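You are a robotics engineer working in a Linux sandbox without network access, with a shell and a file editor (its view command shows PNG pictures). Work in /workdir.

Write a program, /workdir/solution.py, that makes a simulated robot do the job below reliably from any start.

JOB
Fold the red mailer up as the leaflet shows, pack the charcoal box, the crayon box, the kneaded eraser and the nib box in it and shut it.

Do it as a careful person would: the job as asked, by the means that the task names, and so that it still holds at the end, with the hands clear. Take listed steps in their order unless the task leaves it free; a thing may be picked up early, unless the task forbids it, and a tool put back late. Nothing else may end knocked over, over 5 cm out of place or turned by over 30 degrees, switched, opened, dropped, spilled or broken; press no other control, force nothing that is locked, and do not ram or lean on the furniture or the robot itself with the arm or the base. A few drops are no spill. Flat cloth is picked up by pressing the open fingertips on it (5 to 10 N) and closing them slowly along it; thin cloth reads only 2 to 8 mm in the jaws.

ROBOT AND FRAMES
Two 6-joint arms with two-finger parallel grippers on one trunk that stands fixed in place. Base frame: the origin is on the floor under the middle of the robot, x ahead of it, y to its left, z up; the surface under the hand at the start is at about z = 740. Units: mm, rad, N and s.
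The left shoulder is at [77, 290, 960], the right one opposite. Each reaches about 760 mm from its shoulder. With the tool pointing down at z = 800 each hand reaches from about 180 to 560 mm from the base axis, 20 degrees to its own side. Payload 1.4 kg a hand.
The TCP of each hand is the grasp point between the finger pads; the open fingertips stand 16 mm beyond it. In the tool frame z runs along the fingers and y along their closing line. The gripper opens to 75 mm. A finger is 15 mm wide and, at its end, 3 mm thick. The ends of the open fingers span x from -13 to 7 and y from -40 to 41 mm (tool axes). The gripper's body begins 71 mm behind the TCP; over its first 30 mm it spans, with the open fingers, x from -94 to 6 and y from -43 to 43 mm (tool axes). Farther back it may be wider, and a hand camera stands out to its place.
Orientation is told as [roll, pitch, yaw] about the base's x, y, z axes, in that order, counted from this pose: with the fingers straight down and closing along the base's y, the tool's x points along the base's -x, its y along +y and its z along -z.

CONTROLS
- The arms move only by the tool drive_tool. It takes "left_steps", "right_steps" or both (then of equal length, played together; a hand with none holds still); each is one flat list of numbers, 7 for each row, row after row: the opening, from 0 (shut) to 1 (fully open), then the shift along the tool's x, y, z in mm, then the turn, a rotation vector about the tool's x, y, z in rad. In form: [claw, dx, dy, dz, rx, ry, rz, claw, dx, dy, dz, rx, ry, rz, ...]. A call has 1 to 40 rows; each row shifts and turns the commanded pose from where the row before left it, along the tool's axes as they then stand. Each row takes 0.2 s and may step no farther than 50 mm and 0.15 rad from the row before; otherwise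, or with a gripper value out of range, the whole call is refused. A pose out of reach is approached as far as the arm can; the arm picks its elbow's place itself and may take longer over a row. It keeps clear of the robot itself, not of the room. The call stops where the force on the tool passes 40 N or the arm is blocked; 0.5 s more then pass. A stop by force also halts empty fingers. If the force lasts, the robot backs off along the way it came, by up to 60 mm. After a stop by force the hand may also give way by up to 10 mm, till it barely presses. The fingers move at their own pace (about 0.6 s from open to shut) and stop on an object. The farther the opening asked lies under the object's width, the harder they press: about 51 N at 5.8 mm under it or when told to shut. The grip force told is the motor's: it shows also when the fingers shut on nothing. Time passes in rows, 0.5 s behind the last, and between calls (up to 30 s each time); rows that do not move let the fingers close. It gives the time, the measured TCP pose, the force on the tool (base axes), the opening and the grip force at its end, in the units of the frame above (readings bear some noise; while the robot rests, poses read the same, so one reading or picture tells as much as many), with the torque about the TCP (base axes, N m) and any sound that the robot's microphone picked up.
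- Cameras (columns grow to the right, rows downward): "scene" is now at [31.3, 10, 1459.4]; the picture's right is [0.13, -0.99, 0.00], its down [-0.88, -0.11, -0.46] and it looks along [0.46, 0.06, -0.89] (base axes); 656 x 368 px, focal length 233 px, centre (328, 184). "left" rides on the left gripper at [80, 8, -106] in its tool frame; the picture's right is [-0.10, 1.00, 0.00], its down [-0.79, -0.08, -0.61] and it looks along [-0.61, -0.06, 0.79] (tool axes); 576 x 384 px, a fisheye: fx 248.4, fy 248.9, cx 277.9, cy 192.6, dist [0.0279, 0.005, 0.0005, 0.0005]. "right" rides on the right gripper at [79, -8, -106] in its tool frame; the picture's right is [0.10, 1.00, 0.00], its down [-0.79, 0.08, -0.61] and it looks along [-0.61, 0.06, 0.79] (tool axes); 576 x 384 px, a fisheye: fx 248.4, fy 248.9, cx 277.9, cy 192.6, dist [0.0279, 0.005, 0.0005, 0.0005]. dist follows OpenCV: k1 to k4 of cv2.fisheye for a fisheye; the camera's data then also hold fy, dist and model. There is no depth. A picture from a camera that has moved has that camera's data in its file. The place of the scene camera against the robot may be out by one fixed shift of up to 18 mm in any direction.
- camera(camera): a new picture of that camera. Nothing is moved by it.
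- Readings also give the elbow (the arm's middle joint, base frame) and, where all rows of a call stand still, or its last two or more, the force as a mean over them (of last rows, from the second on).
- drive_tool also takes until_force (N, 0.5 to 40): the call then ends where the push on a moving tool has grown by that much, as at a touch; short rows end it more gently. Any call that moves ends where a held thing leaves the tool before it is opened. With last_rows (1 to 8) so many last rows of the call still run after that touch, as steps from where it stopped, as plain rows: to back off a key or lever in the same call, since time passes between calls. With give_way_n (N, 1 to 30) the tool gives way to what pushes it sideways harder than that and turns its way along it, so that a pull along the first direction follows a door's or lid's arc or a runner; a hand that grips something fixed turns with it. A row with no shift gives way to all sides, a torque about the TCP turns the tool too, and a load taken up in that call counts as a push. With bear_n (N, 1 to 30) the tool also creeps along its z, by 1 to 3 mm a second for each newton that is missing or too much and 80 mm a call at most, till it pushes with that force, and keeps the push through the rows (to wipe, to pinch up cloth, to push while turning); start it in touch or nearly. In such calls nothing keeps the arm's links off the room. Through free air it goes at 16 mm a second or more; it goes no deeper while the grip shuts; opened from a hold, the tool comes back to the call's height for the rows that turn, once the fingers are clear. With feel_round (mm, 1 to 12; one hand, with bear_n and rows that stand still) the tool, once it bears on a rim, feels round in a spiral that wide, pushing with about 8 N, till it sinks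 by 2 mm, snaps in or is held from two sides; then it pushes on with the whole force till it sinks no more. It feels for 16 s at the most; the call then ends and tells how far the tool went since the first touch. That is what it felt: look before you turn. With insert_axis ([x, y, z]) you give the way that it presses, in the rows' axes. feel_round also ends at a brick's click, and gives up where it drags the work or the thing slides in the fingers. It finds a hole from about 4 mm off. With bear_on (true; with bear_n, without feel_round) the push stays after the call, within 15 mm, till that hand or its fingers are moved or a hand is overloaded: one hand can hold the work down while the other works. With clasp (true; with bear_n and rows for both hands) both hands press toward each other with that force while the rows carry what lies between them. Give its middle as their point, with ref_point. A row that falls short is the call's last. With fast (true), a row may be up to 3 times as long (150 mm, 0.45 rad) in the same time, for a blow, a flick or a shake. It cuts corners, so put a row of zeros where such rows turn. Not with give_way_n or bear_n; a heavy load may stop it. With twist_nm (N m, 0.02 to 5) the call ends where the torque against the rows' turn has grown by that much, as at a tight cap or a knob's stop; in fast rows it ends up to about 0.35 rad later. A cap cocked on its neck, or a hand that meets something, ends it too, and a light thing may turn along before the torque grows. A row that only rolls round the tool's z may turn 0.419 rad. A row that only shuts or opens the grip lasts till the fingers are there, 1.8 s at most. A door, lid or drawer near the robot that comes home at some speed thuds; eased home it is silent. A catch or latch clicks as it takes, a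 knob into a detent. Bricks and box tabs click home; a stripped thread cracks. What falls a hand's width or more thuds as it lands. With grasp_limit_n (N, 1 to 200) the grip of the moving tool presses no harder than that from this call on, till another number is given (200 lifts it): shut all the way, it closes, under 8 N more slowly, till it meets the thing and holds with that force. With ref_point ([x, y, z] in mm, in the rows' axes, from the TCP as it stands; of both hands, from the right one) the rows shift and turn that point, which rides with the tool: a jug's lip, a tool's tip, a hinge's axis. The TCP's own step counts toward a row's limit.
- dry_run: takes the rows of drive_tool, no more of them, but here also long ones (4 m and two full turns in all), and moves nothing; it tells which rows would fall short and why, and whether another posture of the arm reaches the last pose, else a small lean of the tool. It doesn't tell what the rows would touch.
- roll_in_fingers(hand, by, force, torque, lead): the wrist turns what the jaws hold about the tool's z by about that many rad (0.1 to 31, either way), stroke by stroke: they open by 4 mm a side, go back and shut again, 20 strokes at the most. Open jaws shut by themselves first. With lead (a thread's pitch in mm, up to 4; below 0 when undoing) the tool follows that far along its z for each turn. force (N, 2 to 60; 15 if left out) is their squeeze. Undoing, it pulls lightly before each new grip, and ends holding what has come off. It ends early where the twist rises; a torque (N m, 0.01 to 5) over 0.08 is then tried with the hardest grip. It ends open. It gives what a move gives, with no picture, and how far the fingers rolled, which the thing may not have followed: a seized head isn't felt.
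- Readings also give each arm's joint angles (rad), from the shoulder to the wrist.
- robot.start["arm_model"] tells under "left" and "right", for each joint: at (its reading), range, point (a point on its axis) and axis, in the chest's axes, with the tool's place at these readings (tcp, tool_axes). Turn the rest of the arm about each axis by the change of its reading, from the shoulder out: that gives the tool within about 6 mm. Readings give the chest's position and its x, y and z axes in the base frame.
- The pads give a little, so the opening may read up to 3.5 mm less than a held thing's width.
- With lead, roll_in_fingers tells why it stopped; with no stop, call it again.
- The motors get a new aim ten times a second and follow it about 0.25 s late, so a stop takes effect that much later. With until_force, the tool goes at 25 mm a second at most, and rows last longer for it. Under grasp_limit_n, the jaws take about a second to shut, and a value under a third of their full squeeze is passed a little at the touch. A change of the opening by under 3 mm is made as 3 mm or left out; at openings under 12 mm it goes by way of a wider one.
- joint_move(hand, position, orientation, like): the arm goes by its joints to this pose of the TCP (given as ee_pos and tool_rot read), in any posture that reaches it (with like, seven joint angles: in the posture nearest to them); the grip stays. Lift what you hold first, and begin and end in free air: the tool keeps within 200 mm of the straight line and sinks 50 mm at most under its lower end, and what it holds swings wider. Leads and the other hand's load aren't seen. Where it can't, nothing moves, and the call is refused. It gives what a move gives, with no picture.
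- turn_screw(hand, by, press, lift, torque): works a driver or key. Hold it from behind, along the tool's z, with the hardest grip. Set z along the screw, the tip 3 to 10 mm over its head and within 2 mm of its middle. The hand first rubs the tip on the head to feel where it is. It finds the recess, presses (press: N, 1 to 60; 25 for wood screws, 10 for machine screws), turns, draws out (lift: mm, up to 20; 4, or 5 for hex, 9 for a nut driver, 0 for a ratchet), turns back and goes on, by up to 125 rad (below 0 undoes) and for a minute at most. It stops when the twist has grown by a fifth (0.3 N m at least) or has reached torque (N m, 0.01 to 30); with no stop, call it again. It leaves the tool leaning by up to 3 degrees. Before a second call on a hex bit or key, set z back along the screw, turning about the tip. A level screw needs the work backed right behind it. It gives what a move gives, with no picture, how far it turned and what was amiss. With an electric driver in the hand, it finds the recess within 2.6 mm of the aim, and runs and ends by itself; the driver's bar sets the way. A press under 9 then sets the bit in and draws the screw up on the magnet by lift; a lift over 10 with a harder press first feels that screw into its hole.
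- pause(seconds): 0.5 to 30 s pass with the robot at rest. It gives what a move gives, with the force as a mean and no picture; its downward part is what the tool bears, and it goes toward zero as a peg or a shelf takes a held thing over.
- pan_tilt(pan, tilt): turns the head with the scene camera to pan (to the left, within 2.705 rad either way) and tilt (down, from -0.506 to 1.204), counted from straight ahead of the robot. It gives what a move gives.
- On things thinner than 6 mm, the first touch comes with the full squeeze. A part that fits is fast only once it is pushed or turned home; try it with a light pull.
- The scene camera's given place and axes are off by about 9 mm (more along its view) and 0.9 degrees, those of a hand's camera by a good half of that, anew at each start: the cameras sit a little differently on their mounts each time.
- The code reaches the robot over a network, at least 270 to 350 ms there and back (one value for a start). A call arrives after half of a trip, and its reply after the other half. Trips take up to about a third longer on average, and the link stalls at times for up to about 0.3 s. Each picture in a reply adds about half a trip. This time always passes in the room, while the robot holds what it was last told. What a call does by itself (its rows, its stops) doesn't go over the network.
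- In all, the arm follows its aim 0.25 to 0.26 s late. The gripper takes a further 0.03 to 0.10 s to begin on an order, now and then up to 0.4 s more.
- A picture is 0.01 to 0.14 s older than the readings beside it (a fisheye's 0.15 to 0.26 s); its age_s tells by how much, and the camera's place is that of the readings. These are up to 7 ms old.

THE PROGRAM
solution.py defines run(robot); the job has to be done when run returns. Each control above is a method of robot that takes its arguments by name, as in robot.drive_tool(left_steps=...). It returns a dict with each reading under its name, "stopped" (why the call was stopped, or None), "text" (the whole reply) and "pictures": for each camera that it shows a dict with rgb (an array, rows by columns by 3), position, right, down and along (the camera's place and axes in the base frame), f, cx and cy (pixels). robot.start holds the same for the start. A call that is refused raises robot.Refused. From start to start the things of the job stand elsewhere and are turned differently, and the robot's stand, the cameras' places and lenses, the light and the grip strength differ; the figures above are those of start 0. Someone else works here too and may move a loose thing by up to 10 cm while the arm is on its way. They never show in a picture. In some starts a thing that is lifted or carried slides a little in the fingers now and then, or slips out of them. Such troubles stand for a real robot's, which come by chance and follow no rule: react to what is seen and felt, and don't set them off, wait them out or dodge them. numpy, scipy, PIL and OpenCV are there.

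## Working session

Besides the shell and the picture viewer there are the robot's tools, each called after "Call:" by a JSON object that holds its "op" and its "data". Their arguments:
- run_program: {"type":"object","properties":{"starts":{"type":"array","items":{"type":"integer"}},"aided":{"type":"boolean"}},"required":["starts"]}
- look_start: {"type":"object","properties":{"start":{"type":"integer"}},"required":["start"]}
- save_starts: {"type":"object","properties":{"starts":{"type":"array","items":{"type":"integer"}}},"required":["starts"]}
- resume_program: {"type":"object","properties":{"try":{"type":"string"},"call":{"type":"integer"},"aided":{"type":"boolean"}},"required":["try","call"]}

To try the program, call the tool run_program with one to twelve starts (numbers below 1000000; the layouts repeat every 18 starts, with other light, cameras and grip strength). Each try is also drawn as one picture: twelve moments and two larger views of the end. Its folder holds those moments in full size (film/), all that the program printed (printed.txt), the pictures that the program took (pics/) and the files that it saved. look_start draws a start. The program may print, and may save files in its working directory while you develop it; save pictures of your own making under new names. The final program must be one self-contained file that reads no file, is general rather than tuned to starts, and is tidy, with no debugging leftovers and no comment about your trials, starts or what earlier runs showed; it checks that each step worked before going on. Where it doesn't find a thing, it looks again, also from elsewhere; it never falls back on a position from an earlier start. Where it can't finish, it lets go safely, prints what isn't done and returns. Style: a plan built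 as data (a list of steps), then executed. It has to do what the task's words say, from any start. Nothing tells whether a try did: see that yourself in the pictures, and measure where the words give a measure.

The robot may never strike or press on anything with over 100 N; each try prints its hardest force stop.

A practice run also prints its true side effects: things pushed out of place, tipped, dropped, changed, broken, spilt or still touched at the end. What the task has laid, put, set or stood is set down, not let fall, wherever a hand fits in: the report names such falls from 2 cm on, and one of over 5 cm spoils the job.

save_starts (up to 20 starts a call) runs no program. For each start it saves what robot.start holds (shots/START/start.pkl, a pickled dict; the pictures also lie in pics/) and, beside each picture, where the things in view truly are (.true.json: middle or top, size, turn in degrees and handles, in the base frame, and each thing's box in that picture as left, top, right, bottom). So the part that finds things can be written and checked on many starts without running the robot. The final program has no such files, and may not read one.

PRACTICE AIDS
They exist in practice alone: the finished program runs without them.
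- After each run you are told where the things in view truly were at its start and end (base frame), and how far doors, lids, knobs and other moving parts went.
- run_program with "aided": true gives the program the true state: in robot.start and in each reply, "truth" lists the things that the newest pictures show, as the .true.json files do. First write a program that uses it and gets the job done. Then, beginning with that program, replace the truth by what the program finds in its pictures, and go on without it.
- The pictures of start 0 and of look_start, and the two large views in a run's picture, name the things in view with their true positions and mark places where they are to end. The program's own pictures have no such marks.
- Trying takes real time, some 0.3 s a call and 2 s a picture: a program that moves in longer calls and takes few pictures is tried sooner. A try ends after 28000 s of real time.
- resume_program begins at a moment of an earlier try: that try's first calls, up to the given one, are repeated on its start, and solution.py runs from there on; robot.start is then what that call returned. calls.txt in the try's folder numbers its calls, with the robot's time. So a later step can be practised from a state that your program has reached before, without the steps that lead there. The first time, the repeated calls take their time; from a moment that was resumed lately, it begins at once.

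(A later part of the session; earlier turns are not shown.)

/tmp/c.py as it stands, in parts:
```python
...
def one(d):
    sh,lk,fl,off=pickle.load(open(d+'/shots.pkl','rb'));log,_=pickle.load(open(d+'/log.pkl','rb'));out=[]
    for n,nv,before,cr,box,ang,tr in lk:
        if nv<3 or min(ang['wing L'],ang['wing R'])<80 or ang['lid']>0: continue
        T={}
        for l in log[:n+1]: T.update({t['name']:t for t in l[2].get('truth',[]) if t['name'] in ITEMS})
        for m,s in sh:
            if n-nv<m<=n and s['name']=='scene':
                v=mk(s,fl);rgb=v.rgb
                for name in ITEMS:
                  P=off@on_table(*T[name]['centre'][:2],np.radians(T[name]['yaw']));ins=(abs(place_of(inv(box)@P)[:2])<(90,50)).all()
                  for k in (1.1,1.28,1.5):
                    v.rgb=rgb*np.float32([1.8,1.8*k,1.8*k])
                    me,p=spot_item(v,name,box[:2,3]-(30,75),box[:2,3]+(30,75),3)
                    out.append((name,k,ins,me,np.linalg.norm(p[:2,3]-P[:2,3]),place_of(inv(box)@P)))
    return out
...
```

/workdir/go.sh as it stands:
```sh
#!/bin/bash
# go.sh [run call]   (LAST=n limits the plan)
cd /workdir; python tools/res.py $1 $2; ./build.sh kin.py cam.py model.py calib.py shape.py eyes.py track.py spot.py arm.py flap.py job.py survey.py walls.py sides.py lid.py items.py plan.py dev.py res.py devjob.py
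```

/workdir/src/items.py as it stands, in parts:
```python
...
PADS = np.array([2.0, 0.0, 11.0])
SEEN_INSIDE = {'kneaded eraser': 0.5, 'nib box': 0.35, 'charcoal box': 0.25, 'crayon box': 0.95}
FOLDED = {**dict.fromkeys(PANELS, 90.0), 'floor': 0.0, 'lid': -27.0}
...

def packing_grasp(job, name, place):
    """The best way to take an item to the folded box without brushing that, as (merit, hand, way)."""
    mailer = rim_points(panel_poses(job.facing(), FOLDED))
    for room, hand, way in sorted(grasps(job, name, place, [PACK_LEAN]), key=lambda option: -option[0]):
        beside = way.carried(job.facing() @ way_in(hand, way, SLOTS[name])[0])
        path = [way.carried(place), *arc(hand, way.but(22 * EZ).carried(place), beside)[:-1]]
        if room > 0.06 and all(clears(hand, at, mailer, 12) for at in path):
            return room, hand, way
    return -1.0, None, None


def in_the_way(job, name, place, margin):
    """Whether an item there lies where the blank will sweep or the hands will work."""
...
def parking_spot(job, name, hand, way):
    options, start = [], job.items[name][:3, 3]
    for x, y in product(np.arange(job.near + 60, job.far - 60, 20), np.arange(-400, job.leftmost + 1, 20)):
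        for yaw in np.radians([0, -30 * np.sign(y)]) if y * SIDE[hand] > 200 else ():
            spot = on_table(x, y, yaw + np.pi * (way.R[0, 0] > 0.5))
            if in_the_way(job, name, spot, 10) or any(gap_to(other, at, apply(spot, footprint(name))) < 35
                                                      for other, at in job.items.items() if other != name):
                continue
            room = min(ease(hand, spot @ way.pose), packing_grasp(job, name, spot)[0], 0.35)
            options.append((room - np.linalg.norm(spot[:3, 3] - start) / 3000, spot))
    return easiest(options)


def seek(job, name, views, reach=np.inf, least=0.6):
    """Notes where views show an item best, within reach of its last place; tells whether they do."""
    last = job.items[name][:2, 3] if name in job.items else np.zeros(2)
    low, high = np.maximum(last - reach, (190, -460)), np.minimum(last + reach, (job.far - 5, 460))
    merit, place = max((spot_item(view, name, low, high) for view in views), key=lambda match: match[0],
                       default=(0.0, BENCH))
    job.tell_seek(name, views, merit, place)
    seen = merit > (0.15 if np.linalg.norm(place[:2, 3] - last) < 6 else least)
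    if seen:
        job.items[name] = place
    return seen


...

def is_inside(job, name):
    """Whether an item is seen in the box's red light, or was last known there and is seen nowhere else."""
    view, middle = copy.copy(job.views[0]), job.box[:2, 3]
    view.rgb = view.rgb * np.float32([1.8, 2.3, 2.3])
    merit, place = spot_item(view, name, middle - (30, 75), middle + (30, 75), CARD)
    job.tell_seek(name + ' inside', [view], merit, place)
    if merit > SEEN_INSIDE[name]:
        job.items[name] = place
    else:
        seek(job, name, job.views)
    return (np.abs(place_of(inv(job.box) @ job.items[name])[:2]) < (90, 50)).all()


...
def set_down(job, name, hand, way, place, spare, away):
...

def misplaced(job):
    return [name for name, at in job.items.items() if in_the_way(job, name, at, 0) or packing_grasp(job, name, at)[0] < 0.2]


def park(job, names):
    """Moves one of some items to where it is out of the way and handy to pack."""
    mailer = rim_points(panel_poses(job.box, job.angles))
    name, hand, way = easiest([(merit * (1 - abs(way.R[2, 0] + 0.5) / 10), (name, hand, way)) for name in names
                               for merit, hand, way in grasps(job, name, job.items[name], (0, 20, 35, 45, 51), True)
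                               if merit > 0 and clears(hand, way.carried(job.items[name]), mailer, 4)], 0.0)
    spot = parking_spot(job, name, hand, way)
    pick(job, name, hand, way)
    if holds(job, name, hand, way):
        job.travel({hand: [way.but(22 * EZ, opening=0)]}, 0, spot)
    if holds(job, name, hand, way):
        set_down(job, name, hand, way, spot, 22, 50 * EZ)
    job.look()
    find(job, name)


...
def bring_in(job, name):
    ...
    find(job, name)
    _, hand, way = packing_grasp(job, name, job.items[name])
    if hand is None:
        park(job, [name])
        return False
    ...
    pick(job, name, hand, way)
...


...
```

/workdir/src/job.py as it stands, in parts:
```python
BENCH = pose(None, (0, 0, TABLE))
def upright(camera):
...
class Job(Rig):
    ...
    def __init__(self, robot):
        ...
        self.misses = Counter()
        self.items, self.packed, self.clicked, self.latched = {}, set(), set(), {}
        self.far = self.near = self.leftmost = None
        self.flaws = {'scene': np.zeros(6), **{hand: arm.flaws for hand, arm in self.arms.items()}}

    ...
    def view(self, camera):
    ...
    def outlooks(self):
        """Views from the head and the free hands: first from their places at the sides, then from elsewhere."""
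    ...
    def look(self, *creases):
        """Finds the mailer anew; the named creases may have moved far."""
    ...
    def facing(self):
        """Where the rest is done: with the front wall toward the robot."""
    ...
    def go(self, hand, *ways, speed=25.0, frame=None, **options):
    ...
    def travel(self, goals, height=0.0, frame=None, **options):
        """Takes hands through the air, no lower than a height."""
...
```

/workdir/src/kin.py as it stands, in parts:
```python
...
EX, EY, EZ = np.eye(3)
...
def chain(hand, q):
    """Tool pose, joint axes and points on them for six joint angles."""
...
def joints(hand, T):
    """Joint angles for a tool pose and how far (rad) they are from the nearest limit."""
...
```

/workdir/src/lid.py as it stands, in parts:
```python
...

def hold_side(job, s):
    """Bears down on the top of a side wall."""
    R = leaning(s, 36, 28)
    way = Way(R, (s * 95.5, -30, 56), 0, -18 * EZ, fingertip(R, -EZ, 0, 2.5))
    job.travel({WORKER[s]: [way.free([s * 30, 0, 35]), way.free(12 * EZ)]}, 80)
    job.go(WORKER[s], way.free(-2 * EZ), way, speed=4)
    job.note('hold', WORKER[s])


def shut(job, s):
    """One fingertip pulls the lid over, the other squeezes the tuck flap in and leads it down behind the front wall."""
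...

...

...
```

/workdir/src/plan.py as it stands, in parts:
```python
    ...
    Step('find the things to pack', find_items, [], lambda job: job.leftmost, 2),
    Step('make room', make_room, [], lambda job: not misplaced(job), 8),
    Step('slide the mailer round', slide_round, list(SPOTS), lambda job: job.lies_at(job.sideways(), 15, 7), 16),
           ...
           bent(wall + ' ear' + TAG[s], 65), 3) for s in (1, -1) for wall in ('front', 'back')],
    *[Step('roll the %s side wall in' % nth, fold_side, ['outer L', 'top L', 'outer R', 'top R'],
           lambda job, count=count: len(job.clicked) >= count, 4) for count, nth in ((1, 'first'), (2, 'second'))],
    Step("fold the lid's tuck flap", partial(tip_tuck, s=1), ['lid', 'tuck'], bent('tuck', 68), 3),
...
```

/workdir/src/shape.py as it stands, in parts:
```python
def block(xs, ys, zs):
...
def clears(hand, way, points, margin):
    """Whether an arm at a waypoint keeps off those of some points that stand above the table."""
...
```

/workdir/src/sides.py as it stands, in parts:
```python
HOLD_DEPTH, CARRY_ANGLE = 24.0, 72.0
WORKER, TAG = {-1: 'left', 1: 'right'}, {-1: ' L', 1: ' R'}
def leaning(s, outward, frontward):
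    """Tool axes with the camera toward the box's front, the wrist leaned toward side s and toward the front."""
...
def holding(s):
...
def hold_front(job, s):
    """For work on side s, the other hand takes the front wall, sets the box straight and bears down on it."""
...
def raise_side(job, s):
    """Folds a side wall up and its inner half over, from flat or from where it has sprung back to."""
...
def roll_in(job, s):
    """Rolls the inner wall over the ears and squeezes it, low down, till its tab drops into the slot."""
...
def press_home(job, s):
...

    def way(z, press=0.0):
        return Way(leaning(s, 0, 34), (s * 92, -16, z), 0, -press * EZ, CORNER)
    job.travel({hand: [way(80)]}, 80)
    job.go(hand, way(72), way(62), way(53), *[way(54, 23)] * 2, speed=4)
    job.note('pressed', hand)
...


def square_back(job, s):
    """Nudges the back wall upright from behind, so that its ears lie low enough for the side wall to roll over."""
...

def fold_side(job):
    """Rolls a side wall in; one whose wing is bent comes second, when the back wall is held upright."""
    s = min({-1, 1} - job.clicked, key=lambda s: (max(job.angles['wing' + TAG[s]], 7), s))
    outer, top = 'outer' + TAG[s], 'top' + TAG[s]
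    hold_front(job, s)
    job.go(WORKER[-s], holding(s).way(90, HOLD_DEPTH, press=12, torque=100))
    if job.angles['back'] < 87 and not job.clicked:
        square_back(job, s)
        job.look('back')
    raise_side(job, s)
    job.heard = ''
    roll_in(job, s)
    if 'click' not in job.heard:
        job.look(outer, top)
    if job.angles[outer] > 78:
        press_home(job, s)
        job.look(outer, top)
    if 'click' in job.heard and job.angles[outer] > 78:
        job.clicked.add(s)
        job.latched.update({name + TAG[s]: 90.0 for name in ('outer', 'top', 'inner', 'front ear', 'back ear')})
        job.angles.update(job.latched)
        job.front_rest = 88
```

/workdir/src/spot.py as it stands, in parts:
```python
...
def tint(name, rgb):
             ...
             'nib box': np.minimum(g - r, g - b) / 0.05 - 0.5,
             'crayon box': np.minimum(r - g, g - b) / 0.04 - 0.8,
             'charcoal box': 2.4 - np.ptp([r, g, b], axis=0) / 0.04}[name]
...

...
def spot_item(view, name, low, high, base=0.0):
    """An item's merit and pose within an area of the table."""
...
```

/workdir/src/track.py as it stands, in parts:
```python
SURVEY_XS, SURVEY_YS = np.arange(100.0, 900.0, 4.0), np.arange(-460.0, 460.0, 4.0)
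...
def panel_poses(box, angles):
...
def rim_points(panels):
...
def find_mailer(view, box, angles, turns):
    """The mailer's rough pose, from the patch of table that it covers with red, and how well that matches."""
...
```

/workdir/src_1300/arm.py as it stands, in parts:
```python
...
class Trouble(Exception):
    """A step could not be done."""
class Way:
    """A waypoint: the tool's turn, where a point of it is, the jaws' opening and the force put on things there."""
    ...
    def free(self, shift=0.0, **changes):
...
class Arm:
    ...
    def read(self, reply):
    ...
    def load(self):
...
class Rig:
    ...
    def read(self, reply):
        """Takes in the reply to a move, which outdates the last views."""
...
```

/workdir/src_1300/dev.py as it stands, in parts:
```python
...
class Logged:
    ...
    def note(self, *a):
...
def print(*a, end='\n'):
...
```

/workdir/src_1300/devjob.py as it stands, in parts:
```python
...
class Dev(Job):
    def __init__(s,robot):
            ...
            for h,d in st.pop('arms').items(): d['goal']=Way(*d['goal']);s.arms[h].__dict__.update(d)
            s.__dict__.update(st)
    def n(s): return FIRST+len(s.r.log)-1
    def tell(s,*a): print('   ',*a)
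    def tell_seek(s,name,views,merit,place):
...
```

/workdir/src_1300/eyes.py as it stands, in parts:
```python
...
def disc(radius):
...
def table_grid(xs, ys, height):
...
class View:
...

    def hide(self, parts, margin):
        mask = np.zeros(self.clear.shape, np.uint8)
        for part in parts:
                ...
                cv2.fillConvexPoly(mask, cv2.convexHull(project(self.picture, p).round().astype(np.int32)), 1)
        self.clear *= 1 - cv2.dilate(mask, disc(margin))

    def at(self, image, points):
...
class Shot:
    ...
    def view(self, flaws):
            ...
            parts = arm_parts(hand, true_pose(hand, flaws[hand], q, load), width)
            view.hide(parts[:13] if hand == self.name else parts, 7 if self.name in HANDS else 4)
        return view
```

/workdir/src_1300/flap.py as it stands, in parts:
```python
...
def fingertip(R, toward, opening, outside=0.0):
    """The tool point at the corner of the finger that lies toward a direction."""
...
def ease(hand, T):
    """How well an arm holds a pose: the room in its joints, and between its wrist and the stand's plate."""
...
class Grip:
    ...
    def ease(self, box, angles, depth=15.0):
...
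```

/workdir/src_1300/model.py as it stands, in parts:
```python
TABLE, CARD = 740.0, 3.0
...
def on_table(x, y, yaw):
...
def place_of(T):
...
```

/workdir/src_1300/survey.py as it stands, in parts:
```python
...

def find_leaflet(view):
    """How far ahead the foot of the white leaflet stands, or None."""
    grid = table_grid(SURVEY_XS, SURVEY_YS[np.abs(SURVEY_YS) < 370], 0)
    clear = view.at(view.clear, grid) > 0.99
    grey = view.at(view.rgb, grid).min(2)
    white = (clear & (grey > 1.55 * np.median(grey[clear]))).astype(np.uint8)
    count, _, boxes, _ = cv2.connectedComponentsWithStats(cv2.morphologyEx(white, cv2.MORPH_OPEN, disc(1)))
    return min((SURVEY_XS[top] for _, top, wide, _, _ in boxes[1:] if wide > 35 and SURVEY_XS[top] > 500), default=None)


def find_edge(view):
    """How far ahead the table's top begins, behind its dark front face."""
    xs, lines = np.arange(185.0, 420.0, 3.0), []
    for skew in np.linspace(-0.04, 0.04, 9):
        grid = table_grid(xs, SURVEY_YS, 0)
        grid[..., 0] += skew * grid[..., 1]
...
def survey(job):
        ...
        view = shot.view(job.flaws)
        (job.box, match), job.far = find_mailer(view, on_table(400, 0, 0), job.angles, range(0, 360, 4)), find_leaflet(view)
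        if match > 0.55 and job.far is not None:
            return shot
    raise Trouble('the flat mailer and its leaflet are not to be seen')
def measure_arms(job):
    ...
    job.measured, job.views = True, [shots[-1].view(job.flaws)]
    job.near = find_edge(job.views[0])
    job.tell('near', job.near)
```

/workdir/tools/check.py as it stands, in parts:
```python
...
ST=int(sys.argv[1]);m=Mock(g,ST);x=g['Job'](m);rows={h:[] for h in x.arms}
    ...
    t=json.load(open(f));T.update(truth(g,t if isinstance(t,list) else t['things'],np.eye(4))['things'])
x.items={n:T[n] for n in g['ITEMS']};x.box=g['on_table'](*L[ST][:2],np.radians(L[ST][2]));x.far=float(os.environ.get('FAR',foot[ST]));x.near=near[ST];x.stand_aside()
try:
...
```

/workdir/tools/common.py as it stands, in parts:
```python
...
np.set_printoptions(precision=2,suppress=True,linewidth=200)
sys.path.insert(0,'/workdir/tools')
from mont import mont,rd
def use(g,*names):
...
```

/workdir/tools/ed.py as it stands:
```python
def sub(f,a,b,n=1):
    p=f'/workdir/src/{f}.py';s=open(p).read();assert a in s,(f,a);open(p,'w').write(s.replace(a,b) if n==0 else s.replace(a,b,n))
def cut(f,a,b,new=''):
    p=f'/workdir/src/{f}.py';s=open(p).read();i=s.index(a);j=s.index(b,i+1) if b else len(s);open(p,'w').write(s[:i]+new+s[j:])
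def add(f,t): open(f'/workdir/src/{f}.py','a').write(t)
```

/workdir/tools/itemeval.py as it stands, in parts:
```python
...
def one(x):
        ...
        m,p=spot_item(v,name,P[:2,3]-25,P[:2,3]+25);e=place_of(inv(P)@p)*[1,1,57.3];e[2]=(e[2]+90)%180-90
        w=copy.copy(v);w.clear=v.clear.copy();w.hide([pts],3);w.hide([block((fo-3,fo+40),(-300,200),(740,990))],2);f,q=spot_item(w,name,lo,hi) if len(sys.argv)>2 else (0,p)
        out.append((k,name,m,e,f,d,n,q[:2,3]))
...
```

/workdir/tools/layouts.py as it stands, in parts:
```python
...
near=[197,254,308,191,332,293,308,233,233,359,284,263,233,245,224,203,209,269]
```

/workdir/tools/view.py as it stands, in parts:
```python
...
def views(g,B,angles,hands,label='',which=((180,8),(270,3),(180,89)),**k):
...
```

View /workdir/pics/t.png

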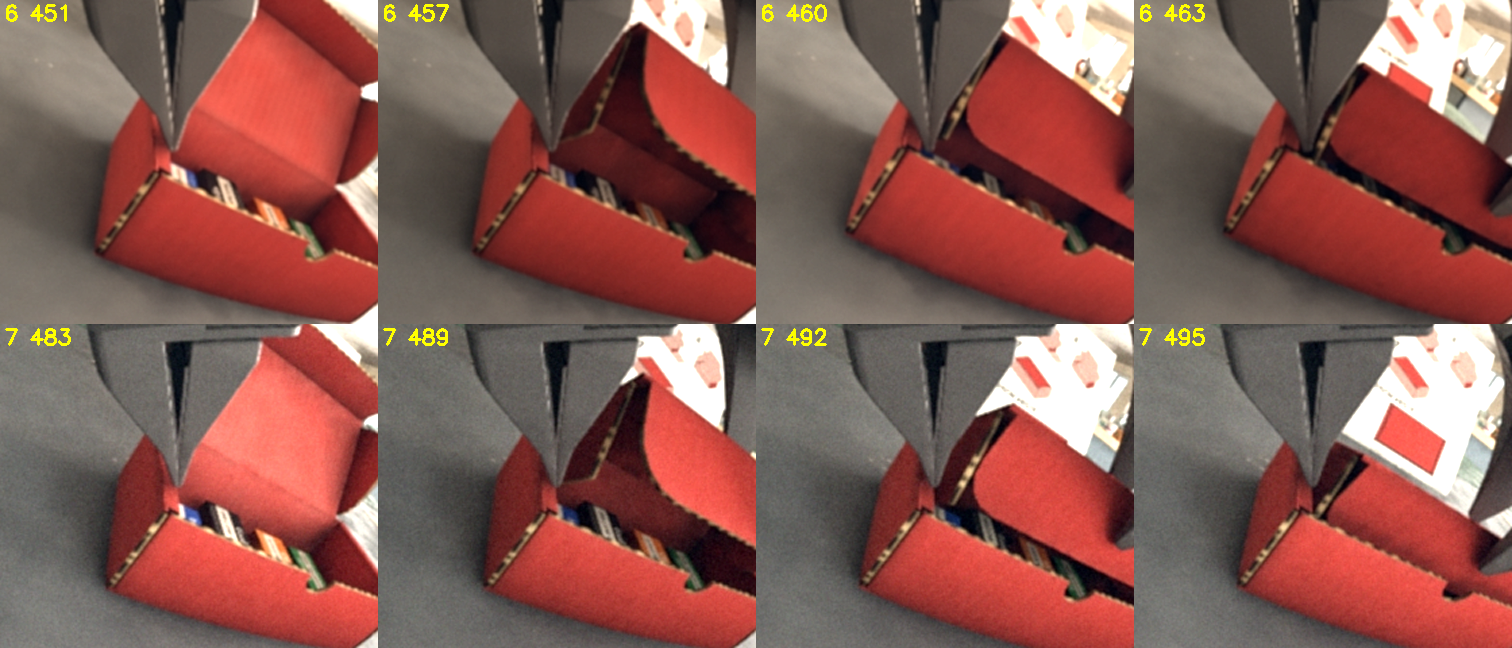

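```bash
cd /workdir && sed -n '/press the left/,/lift the/p' runs/092_start15/out.txt | cut -c1-140 | head -7; sed -n '/roll the first/,$p' runs/092_start15/out.txt | tr -d "'" | cut -c1-200 | head -28; for s in 1 14; do grep -B3 -A2 "cut short" runs/092_start$s/out.txt | cut -c1-150; done; sed -n '1525,1545p' solution.py | grep -n "" | head -0
```

```text
== 146 press the left wing flat t=417
 148 flat l off [-4  1 -1] F [  0   0 -18] w 55.4 | true [ 0 -3 -1]  {'wing L': 29}
 156 look q 0.87 moved [ 1 -2 -1] {'wing L': 29} | true [ 0 -1  0]  
== 156 press the left wing flat t=440
 158 flat l off [-5  1  0] F [  0   0 -18] w 56.2 | true [ 0 -3 -2]  {'wing L': 0}
 166 look q 0.87 moved [ 1 -2 -2] {'wing L': 10} | true [ 0 -1  0]  
== 166 lift the front wall's edge t=464
== 297 roll the first side wall in t=817
 306 look q 0.90 moved [ 0 -2  0] {front: 54} | true [1 1 0]  
 312 look q 0.89 moved [2 1 0] {front: 82} | true [0 0 0]  {back ear L: 81}
 315 square r off [ 1  6 -1] F [ 0 -1  0] w 0.0 | true [0 0 0]  {front: 89, wing R: 7}
 322 look q 0.90 moved [0 0 0] {front: 90, back: 89} | true [-1  0  1]  {back: 88}
 328 up r off [-4 -8 -6] F [ 1  0 -2] w 49.9 | true [1 3 0]  {inner R: 33, top R: 94, front ear R: 89, outer R: 88, back ear R: 89, wing R: 1}
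 331 168 r off [-6 -8 -1] F [ 3  3 -7] w 26.3 | true [1 3 0]  {inner R: 67}
 334 TEXT [heard: click]
 334 stroke r off [ 0 -4 -5] F [ 1 -1  3] w 9.4 | true [1 4 1]  {inner R: 96, top R: 85}
 336 off r off [-1 -1  1] F [ 0  1 -2] w 32.4 | true [1 4 1]  
 339 pressed r off [2 1 0] F [  0   0 -23] w 0.0 | true [1 4 1]  {inner R: 84, top R: 95}
 345 look q 0.89 moved [1 5 1] {outer R: 89, top R: 57, inner R: 57} | true [ 0 -1  0]  
== 345 roll the second side wall in t=923
 354 look q 0.91 moved [-1  0  0] {front: 89} | true [ 2 -1  0]  
 360 look q 0.93 moved [1 2 0] {front: 90} | true [ 2 -1  0]  
 367 up l off [ 6 -3 -3] F [-1 -1 -2] w 50.2 | true [ 4 -1  0]  {inner L: 35, top L: 92, outer L: 87, back ear L: 89, front ear L: 89, wing L: 81}
 370 168 l off [10 -3  1] F [-4  1 -4] w 26.6 | true [ 4 -1  0]  {inner L: 67, top L: 94}
 375 TEXT [stopped in row 13 (left hand): the held thing left the tool; the commanded ]
 375 stroke l off [3 0 8] F [ 1  4 -7] w 8.5 | true [ 3  1 -1]  {inner L: 110, top L: 70, outer L: 90}
 379 TEXT [heard: click, stopped in row 26 (left hand): the held thing left the tool; the commanded ]
 379 stroke l off [4 2 2] F [ 0  1 -1] w 9.4 | true [ 4  1 -1]  {inner L: 97, top L: 84}
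 381 off l off [ 0 -2 -2] F [0 0 0] w 32.4 | true [ 3  1 -1]  
 384 TEXT [left hand out of reach, approached as far as the arm can: row 17 (row 17: t]
roll the second side wall in: a move was cut short: out of reach
    [fold_side:1547, press_home:1514, go:976, move:2036]
 393 look q 0.84 moved [3 2 0] {back: 90, outer L: 89, top L: 72, inner L: 72, outer R: 90, top R: 90} ERR top L -21 ERR wing L -67 | true [ 0 -1 -1]  {inner L: 86, top L: 93}
== 393 roll the second side wall in t=1022
 399 look q 0.79 moved [0 2 0] {front: 90} | true [ 2 -1  0] z 1 tilt 1 
 307 up l off [  4 -10  -7] F [ 0  0 -3] w 50.0 | true [-1  2  1]  {'inner L': 32, 'top L': 95, 'outer L': 88, 'front ear L': 89, 'back ear L': 89, 'w
 310 168 l off [ 6 -9 -2] F [-3  2 -6] w 26.3 | true [-1  2  1]  {'inner L': 66}
 312 TEXT ['stopped in row 5 (right hand): the force on the tool passed its limit at 40']
roll the first side wall in: a move was cut short: stopped in row 5 (right hand): the force on the tool passed its limit at 40 N (the readings are fro
    ['fold_side:1543', 'roll_in:1496', 'go:976', 'move:2036']
 321 look q 0.88 moved [-2 16  4] {'back': 84, 'outer L': 50, 'top L': 54, 'inner L': 54, 'outer R': -1, 'top R': 12, 'inner R': 12} ERR top R +11 | t
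 299 168 l off [ 6 -8 -3] F [-3  2 -4] w 26.5 | true [-2  2  0]  {'inner L': 63, 'top L': 97}
 303 TEXT ['stopped in row 3 (left hand): the held thing left the tool; the commanded p']
 304 TEXT ['stopped in row 6 (right hand): the force on the tool passed its limit at 40']
roll the first side wall in: a move was cut short: stopped in row 6 (right hand): the force on the tool passed its limit at 40 N (the readings are fro
    ['fold_side:1543', 'roll_in:1498', 'go:976', 'move:2036']
 313 look q 0.89 moved [ 2 17  3] {'outer L': 50, 'top L': 54, 'inner L': 54, 'wing L': 1, 'outer R': -1, 'top R': 6, 'inner R': 6} ERR top R +6 | tru
```

```bash
cd /workdir && python - <<'E'
import pickle,numpy as np,re
log,_=pickle.load(open('/workdir/runs/092_start15/log.pkl','rb'));print(log[384][2]['text'][:330]);print(log[384][2]['left_joint angles'],log[384][2]['left_force'])
for st in (0,1,2,5,6,7,11,14,15,17):
    log,_=pickle.load(open('/workdir/runs/092_start%d/log.pkl'%st,'rb'));txt=open('/workdir/runs/092_start%d/out.txt'%st).read()
    steps=[(int(a),b) for a,b in re.findall(r'== (\d+) (.*) t=',txt)];best={}
    for i,(n,kw,r) in enumerate(log):
        for h in('left','right'):
            if h+'_force' in r:
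                f=np.linalg.norm(r[h+'_force']);k=([b for a,b in steps if a<i] or [''])[-1].replace('the ','')[:14]+'/'+h[0]
                if f>best.get(k,(27,))[0]: best[k]=(round(f),i,np.round(r[h+'_force']).astype(int).tolist())
    print(st,str(best).replace("'",''))
E
```

```text
time_s: 1006.9
left_ee_pos: [373.6, 91.5, 801.0]
left_tool_rot: [-0.047, -0.529, 0.054]
left_force: [0.1, -0.6, 23.2]
left_moment: [0.02, -0.1, 0.0]
left_grip_width: 0.0
left_grasp_force: 35.4
left_joint angles: [0.649, 0.384, 0.0, 2.175, 0.134, 1.864, 0.623]
left_elbow: [155.0, 228.0, 1204.8]
left hand out of reach, approached 
[0.649, 0.384, 0.0, 2.175, 0.134, 1.864, 0.623] [0.1, -0.6, 23.2]
0 {}
1 {}
2 {}
5 {slide mailer r/r: (27, 96, [-7, 2, 26])}
6 {}
7 {}
11 {}
14 {}
15 {}
17 {}
```

```bash
cd /workdir && python - <<'E'
import pickle,numpy as np,re,glob
for f in sorted(glob.glob('/workdir/runs/0[789]*/log.pkl')):
    log,_=pickle.load(open(f,'rb'))
    for i,l in enumerate(log):
        t=l[2].get('text','')
        if 'out of reach' in t:
            print(f[14:25],i,t[t.index('out of reach')-11:][:330].split('\n')[0]);
            if '092' in f: print(np.array(l[1]['left_steps']).reshape(-1,7)[-6:].round(3))
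E
```

```text
076_start8/ 72 right hand out of reach, approached as far as the arm can: row 35 (row 35: the arm would meet the robot's body; short by 8.0 mm and 0.052 rad)
076_start8/ 75 right hand out of reach, approached as far as the arm can: row 5 (row 5: the arm would meet the robot's body; short by 7.0 mm and 0.017 rad)
076_start8/ 82 right hand out of reach, approached as far as the arm can: row 30 (row 30: the arm would meet the robot's body; short by 7.0 mm and 0.035 rad)
079_start13 97 
079_start13 108 
079_start13 119 
079_start13 130 
079_start13 141 
079_start13 152 
079_start13 163 
079_start13 174 
079_start13 185 
079_start13 196 
079_start13 207 
079_start13 218 
079_start13 229 
079_start13 240 
079_start13 251 
079_start13 262 
079_start16 132 right hand out of reach, approached as far as the arm can: row 18 (row 18: the arm would meet the robot's body; short by 5.0 mm and 0.035 rad)
079_start3/ 129 right hand out of reach, approached as far as the arm can: row 10 (row 10: the arm would meet the robot's body; short by 5.0 mm and 0.017 rad)
079_start3/ 140 right hand out of reach, approached as far as the arm can: row 10 (row 10: the arm would meet the robot's body; short by 6.0 mm and 0.017 rad)
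079_start3/ 151 right hand out of reach, approached as far as the arm can: row 10 (row 10: the arm would meet the robot's body; short by 8.0 mm and 0.035 rad)
079_start3/ 162 right hand out of reach, approached as far as the arm can: row 10 (row 10: the arm would meet the robot's body; short by 11.0 mm and 0.035 rad)
079_start3/ 173 right hand out of reach, approached as far as the arm can: row 10 (row 10: the arm would meet the robot's body; short by 11.0 mm and 0.035 rad)
079_start3/ 184 right hand out of reach, approached as far as the arm can: row 10 (row 10: the arm would meet the robot's body; short by 11.0 mm and 0.035 rad)
079_start3/ 195 right hand out of reach, approached as far as the arm can: row 10 (row 10: the arm would meet the robot's body; short by 13.0 mm and 0.052 rad)
079_start3/ 206 right hand out of reach, approached as far as the arm can: row 10 (row 10: the arm would meet the robot's body; short by 12.0 mm and 0.052 rad)
079_start3/ 217 right hand out of reach, approached as far as the arm can: row 9 (row 9: the arm would meet the robot's body; short by 3.0 mm and 0.017 rad)
079_start3/ 228 right hand out of reach, approached as far as the arm can: row 9 (row 9: the arm would meet the robot's body; short by 5.0 mm and 0.017 rad)
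079_start3/ 239 right hand out of reach, approached as far as the arm can: row 9 (row 9: the arm would meet the robot's body; short by 6.0 mm and 0.017 rad)
079_start3/ 250 right hand out of reach, approached as far as the arm can: row 9 (row 9: the arm would meet the robot's body; short by 5.0 mm and 0.017 rad)
084_start16 193 
084_start16 208 
084_start16 385 
084_start16 386 
084_start16 387 
084_start16 400 
084_start16 408 
084_start16 417 
084_start16 425 
084_start16 435 
084_start16 442 
084_start16 449 
084_start16 456 
084_start16 463 
084_start16 470 
084_start16 477 
092_start15 384 
[[ 0.0000e+00  1.2688e+01  6.7560e+00  2.3940e+00 -2.1000e-02  4.2000e-02
   1.4000e-02]
 [ 0.0000e+00  1.3668e+01  7.4150e+00  2.6870e+00 -2.2000e-02  4.3000e-02
   1.3000e-02]
 [ 0.0000e+00  1.2126e+01  6.3960e+00  2.4740e+00 -2.0000e-02  4.1000e-02
   1.3000e-02]
 [ 0.0000e+00  1.2369e+01  6.2050e+00  3.5250e+00 -2.1000e-02  4.2000e-02
   1.2000e-02]
 [ 0.0000e+00  1.2052e+01  6.1880e+00  2.9580e+00 -2.0000e-02  4.1000e-02
   1.2000e-02]
 [ 0.0000e+00  0.0000e+00 -0.0000e+00  0.0000e+00 -0.0000e+00  0.0000e+00
   0.0000e+00]]
```

```bash
cd /workdir && python - <<'E'
import sys;sys.path.insert(0,'/workdir/tools')
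from common import *
use(globals(),'kin','cam','model','calib','shape','eyes','track','spot','arm','flap')
log,_=pickle.load(open('/workdir/runs/092_start15/log.pkl','rb'));t=log[384][2]['text'];print(t[t.index('out of reach'):][:250])
S=pickle.load(open('/workdir/runs/092_start15/states.pkl','rb'))
for k in (339,384):
    s=pickle.loads(S[k]);h='right' if k==339 else 'left';c=s['arms'][h]['command'];q,r=joints(h,c);print(place_of(s['box']),q,r,ease(h,c),chain(h,q)[2][2:5].round())
E
```

```text
out of reach, approached as far as the arm can: row 17 (row 17: the arm would meet the robot's body; short by 3.0 mm and 0.017 rad)
right_ee_pos: [350.3, -78.3, 779.3]
right_tool_rot: [0.089, -0.59, 1.466]
right_force: [0.8, 1.0, 9.7]
right_moment: [
[405.94  -2.39  -1.58] [0.64 0.5  2.25 0.32 1.82 0.62] 0.7983414105419979 0.07359272293552294 [[ 178. -213. 1192.]
 [ 298. -125.  988.]
 [ 302. -122.  914.]]
[407.23  -1.06  -1.57] [0.65 0.49 2.26 0.32 1.8  0.62] 0.7942089160721686 0.04153896206989941 [[ 176.  212. 1192.]
 [ 294.  122.  989.]
 [ 299.  119.  915.]]
```

```bash
cd /workdir && python - <<'E'
import sys;sys.path.insert(0,'tools')
from ed import *
# leaflet
cut('survey','def find_leaflet(','def find_edge(','''def find_leaflet(view):
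    """Points all over the white leaflet, which leans back from its foot, or None."""
    ys = SURVEY_YS[np.abs(SURVEY_YS) < 370]
    grid = table_grid(SURVEY_XS, ys, 0)
    clear, grey = view.at(view.clear, grid) > 0.99, view.at(view.rgb, grid).min(2)
    white = (clear & (grey > 1.55 * np.median(grey[clear]))).astype(np.uint8)
    _, patches, boxes, _ = cv2.connectedComponentsWithStats(cv2.morphologyEx(white, cv2.MORPH_OPEN, disc(1)))
    for top, k in sorted((top, k) for k, (_, top, wide, _, _) in enumerate(boxes) if wide > 35 and SURVEY_XS[top] > 500):
        across = ys[(patches[top:top + 15] == k).any(0)]
        return np.array([(SURVEY_XS[top] + 0.15 * z, y, TABLE + z)
                         for y in np.linspace(across[0], across[-1], 30) for z in range(0, 260, 10)])
    return None


''')
cut('survey',"        (job.box, match), job.far =","            return shot","""        job.box, match = find_mailer(view, on_table(400, 0, 0), job.angles, range(0, 360, 4))
        job.leaflet = find_leaflet(view)
        if match > 0.55 and job.leaflet is not None:
            job.far = job.leaflet[0, 0]
""")
sub('survey',"    job.near = find_edge(job.views[0])\n","""    job.near, leaflet = find_edge(job.views[0]), find_leaflet(job.views[0])
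    job.leaflet = job.leaflet if leaflet is None else leaflet
""")
sub('survey',"job.tell('near', job.near)","job.tell('near', job.near, job.leaflet[[0, -1]])")
sub('job',"self.far = self.near = self.leftmost = None","self.leaflet = self.far = self.near = self.leftmost = None")
sub('eyes',"    def hide(self, parts, margin):\n        mask =","    def without(self, parts, margin):\n        \"\"\"The view with some convex parts masked out.\"\"\"\n        other, mask = copy.copy(self),")
sub('eyes',"        self.clear *= 1 - cv2.dilate(mask, disc(margin))\n","        other.clear = self.clear * (1 - cv2.dilate(mask, disc(margin)))\n        return other\n")
sub('eyes',"            view.hide(parts","            view = view.without(parts")
sub('spot',"np.minimum(r - g, g - b) / 0.04 - 0.8","np.minimum(r - g, 1.5 * (g - b) - 0.25 * (r - b)) / 0.04 - 0.7")
cut('items','def seek(','def is_inside(','''def seek(job, name, views, reach=np.inf, least=0.5):
    """Notes where views show an item best, within reach of its last place; tells whether they do."""
    last = job.items[name][:2, 3] if name in job.items else np.zeros(2)
    low, high = np.maximum(last - reach, (job.near + 10, -490)), np.minimum(last + reach, (job.far + 80, 490))
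    leaflet = block(*zip(job.leaflet.min(0), job.leaflet.max(0)))
    merit, place = max((spot_item(view.without([leaflet], 2), name, low, high) for view in views),
                       key=lambda match: match[0], default=(0.0, BENCH))
    job.tell_seek(name, views, merit, place)
    seen = merit > (0.25 if np.linalg.norm(place[:2, 3] - last) < 12 else least)
    if seen:
        job.items[name] = place
    return seen


def find(job, name):
    """Finds an item near its last place, else anywhere, else from other points of view."""
    if seek(job, name, job.views, 130 if name in job.items else np.inf):
        return
    if not any(seek(job, name, views, least=least) for least, views in zip((0.55, 0.5, 0.45, 0.4), job.outlooks())):
        raise Trouble('the %s is not to be seen' % name)


''')
sub('items',"'nib box': 0.35, 'charcoal box': 0.25, 'crayon box': 0.95}","'nib box': 0.5, 'charcoal box': 0.22, 'crayon box': 0.5}")
sub('items',"def packing_grasp(job, name, place):","def packing_grasp(job, name, place, margin):")
sub('items',"clears(hand, at, mailer, 12)","clears(hand, at, obstacles, margin)")
sub('items',"    mailer = rim_points(panel_poses(job.facing(), FOLDED))","    obstacles = np.vstack([rim_points(panel_poses(job.facing(), FOLDED)), job.leaflet])")
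sub('items',"    mailer = rim_points(panel_poses(job.box, job.angles))","    obstacles = np.vstack([rim_points(panel_poses(job.box, job.angles)), job.leaflet])")
sub('items',"job.items[name]), mailer, 4)","job.items[name]), obstacles, 4)")
sub('items',"packing_grasp(job, name, spot)[0]","packing_grasp(job, name, spot, 25)[0]")
sub('items',"packing_grasp(job, name, job.items[name])","packing_grasp(job, name, job.items[name], 5)")
cut('items','def misplaced(','def park(','''def misplaced(job):
    """The items that are in the way or awkward to pack; of one that has been parked, a little less is asked."""
    return [name for name, at in job.items.items() for slack in [name in job.parked]
            if in_the_way(job, name, at, -10 * slack) or packing_grasp(job, name, at, 14 - 6 * slack)[0] < 0.2 - 0.12 * slack]


''')
sub('items',"        set_down(job, name, hand, way, spot, 22, 50 * EZ)\n","        set_down(job, name, hand, way, spot, 22, 50 * EZ)\n        job.parked.add(name)\n")
sub('job',"self.items, self.packed, self.clicked, self.latched = {}, set(), set(), {}","self.items, self.parked, self.packed = {}, set(), set()\n        self.clicked, self.latched = set(), {}")
sub('plan',"not misplaced(job), 8)","not misplaced(job), 14)")
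# hem
cut('sides','def fold_side(',None,'''def fold_side(job):
    """Rolls a side wall in; one whose wing is bent comes second, when the back wall is held upright."""
    s = min({-1, 1} - job.clicked, key=lambda s: (max(job.angles['wing' + TAG[s]], 7), s))
    outer, *others = [name + TAG[s] for name in ('outer', 'top', 'wing')]

    def caught():
        return job.angles[outer] > 78 and job.misses[roll_in, s] > (0 if 'click' in job.heard else 2)
    hold_front(job, s)
    job.go(WORKER[-s], holding(s).way(90, HOLD_DEPTH, press=12, torque=100))
    if not caught():
        if job.angles['back'] < 87 and not job.clicked:
            square_back(job, s)
            job.look('back')
        raise_side(job, s)
        job.heard = ''
        roll_in(job, s)
    if 'click' not in job.heard:
        job.look(outer, *others)
    if job.angles[outer] > 78:
        press_home(job, s)
        job.look(outer, *others)
    if caught():
        job.clicked.add(s)
        job.latched.update({name + TAG[s]: 90.0 for name in ('outer', 'top', 'inner', 'front ear', 'back ear')})
        job.angles.update(job.latched)
        job.front_rest = 88
''')
sub('sides',"leaning(s, 0, 34), (s * 92, -16, z)","leaning(s, 0, 31), (s * 92, -16, z)")
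sub('sides',"way(54, 23)","way(54, 22)")
sub('plan',"['outer L', 'top L', 'outer R', 'top R']","[name + tag for name in ('outer', 'top', 'wing') for tag in TAG.values()]")
sub('plan',">= count, 4)",">= count, 5)")
cut('lid','def hold_side(','def shut(','''def hold_side(job, s):
    """Sets one fingertip against the outside of a side wall, so that the other bears down on the middle of its top."""
    R = leaning(s, 55, 25)
    way = Way(R, (s * 92, -32, 56), 12, -17 * EZ, fingertip(R, EZ, 12))
    job.travel({WORKER[s]: [way.free([s * 40, 0, 30]), way.free([s * 16, 0, 4])]}, 80)
    job.go(WORKER[s], way.free(4 * EZ), way.free(-2 * EZ), way, speed=4)
    job.note('hold', WORKER[s])


''')
for f in ('tools/itemeval.py',):
    s=open(f).read().replace("w=copy.copy(v);w.clear=v.clear.copy();w.hide([pts],3);w.hide([block((fo-3,fo+40),(-300,200),(740,990))],2)","w=v.without([pts,block((fo-3,fo+40),(-300,200),(740,990))],3)");open(f,'w').write(s)
s=open('tools/check.py').read().replace("x.near=near[ST];","x.near=near[ST];x.leaflet=np.array([(x.far,0,800.)]);");open('tools/check.py','w').write(s)
sub('devjob',"            s.__dict__.update(st)\n","            s.__dict__.update(st)\n            if s.leaflet is None: s.leaflet=np.array([(s.far+.15*z,y,740+z) for y in range(-250,110,10) for z in range(0,260,10)])\n")
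E
./go.sh; python tools/check.py 15 > /tmp/c15 2>&1; tail -1 /tmp/c15; grep -i "shut\|press_home" /tmp/c15 | cut -c1-170; sed -i 's/for k in (1.1,1.28,1.5)/for k in (1.28,)/' /tmp/c.py; python /tmp/c.py | grep -v where
```

```text
ok 280 calls 913 s
150 LID right row 6/7 4 f+3 tuck ['fold_side', 'press_home']
151 LID right row 0/17 5 f+3 tuck ['fold_side', 'press_home']
152 LID right row 6/11 10 f+3 tuck ['fold_side', 'press_home']
174 LID left row 6/7 4 f-3 tuck ['fold_side', 'press_home']
175 LID left row 0/17 5 f-3 tuck ['fold_side', 'press_home']
176 LID left row 6/11 10 f-3 tuck ['fold_side', 'press_home']
270 LID right row 3/4 0 body tuck ['shut', 'go']
271 LID right row 6/24 0 f-2 tuck ['shut', 'go']
knea 1.28 52 true [1.37 1.37 1.38 1.84] false [0.   0.   0.01] err [2.54 5.03]
nib  1.28 42 true [1.36 1.4  1.51 2.15] false [0.01 0.01 0.04] err [3.53 6.95]
char 1.28 28 true [0.37 0.4  0.48 0.9 ] false [0.1 0.1 0.1] err [1.25 4.17]
cray 1.28 13 true [0.88 0.94 0.98 1.33] false [0.39 0.46 0.82] err [2.35 4.64]
```

```bash
cd /workdir && ls && cat go.sh && wc -l src/*.py && cat out.sh
```

```text
build.sh
geo0.py
go.sh
out.sh
pics
runs
shots
solution.py
src
src_0733
src_0810
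src_1130
src_1300
start0
tools
x.sh
#!/bin/bash
# go.sh [run call]   (LAST=n limits the plan)
cd /workdir; python tools/res.py $1 $2; ./build.sh kin.py cam.py model.py calib.py shape.py eyes.py track.py spot.py arm.py flap.py job.py survey.py walls.py sides.py lid.py items.py plan.py dev.py res.py devjob.py
   166 src/arm.py
     2 src/cal1.py
    30 src/calib.py
    32 src/cam.py
    37 src/dev.py
    68 src/devjob.py
    60 src/devjob_old.py
    47 src/exp1.py
    42 src/exp2.py
    63 src/exp3.py
    18 src/exp4.py
   101 src/eyes.py
    94 src/flap.py
   215 src/items.py
   135 src/job.py
   106 src/kin.py
   118 src/lid.py
    43 src/m1.py
    56 src/m2.py
    13 src/m3.py
    10 src/m4.py
    11 src/m5.py
     2 src/m6.py
    11 src/m7.py
    15 src/m8.py
    94 src/model.py
    81 src/plan.py
     4 src/res.py
    42 src/shape.py
   208 src/sides.py
    63 src/spot.py
   152 src/survey.py
   168 src/track.py
   193 src/walls.py
  2500 total
#!/bin/bash
# out.sh [start [run]]
cd /workdir/runs; r=${2:-$(ls | tail -1 | cut -c1-3)}
if [ -z "$1" ]; then for d in ${r}_*; do echo "##### $d"; grep -v '^ *[0-9]* TEXT \[.sound' $d/out.txt | tail -${N:-8} | cut -c1-${W:-200}; done; else cut -c1-${W:-200} ${r}_start$1/out.txt; fi
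```

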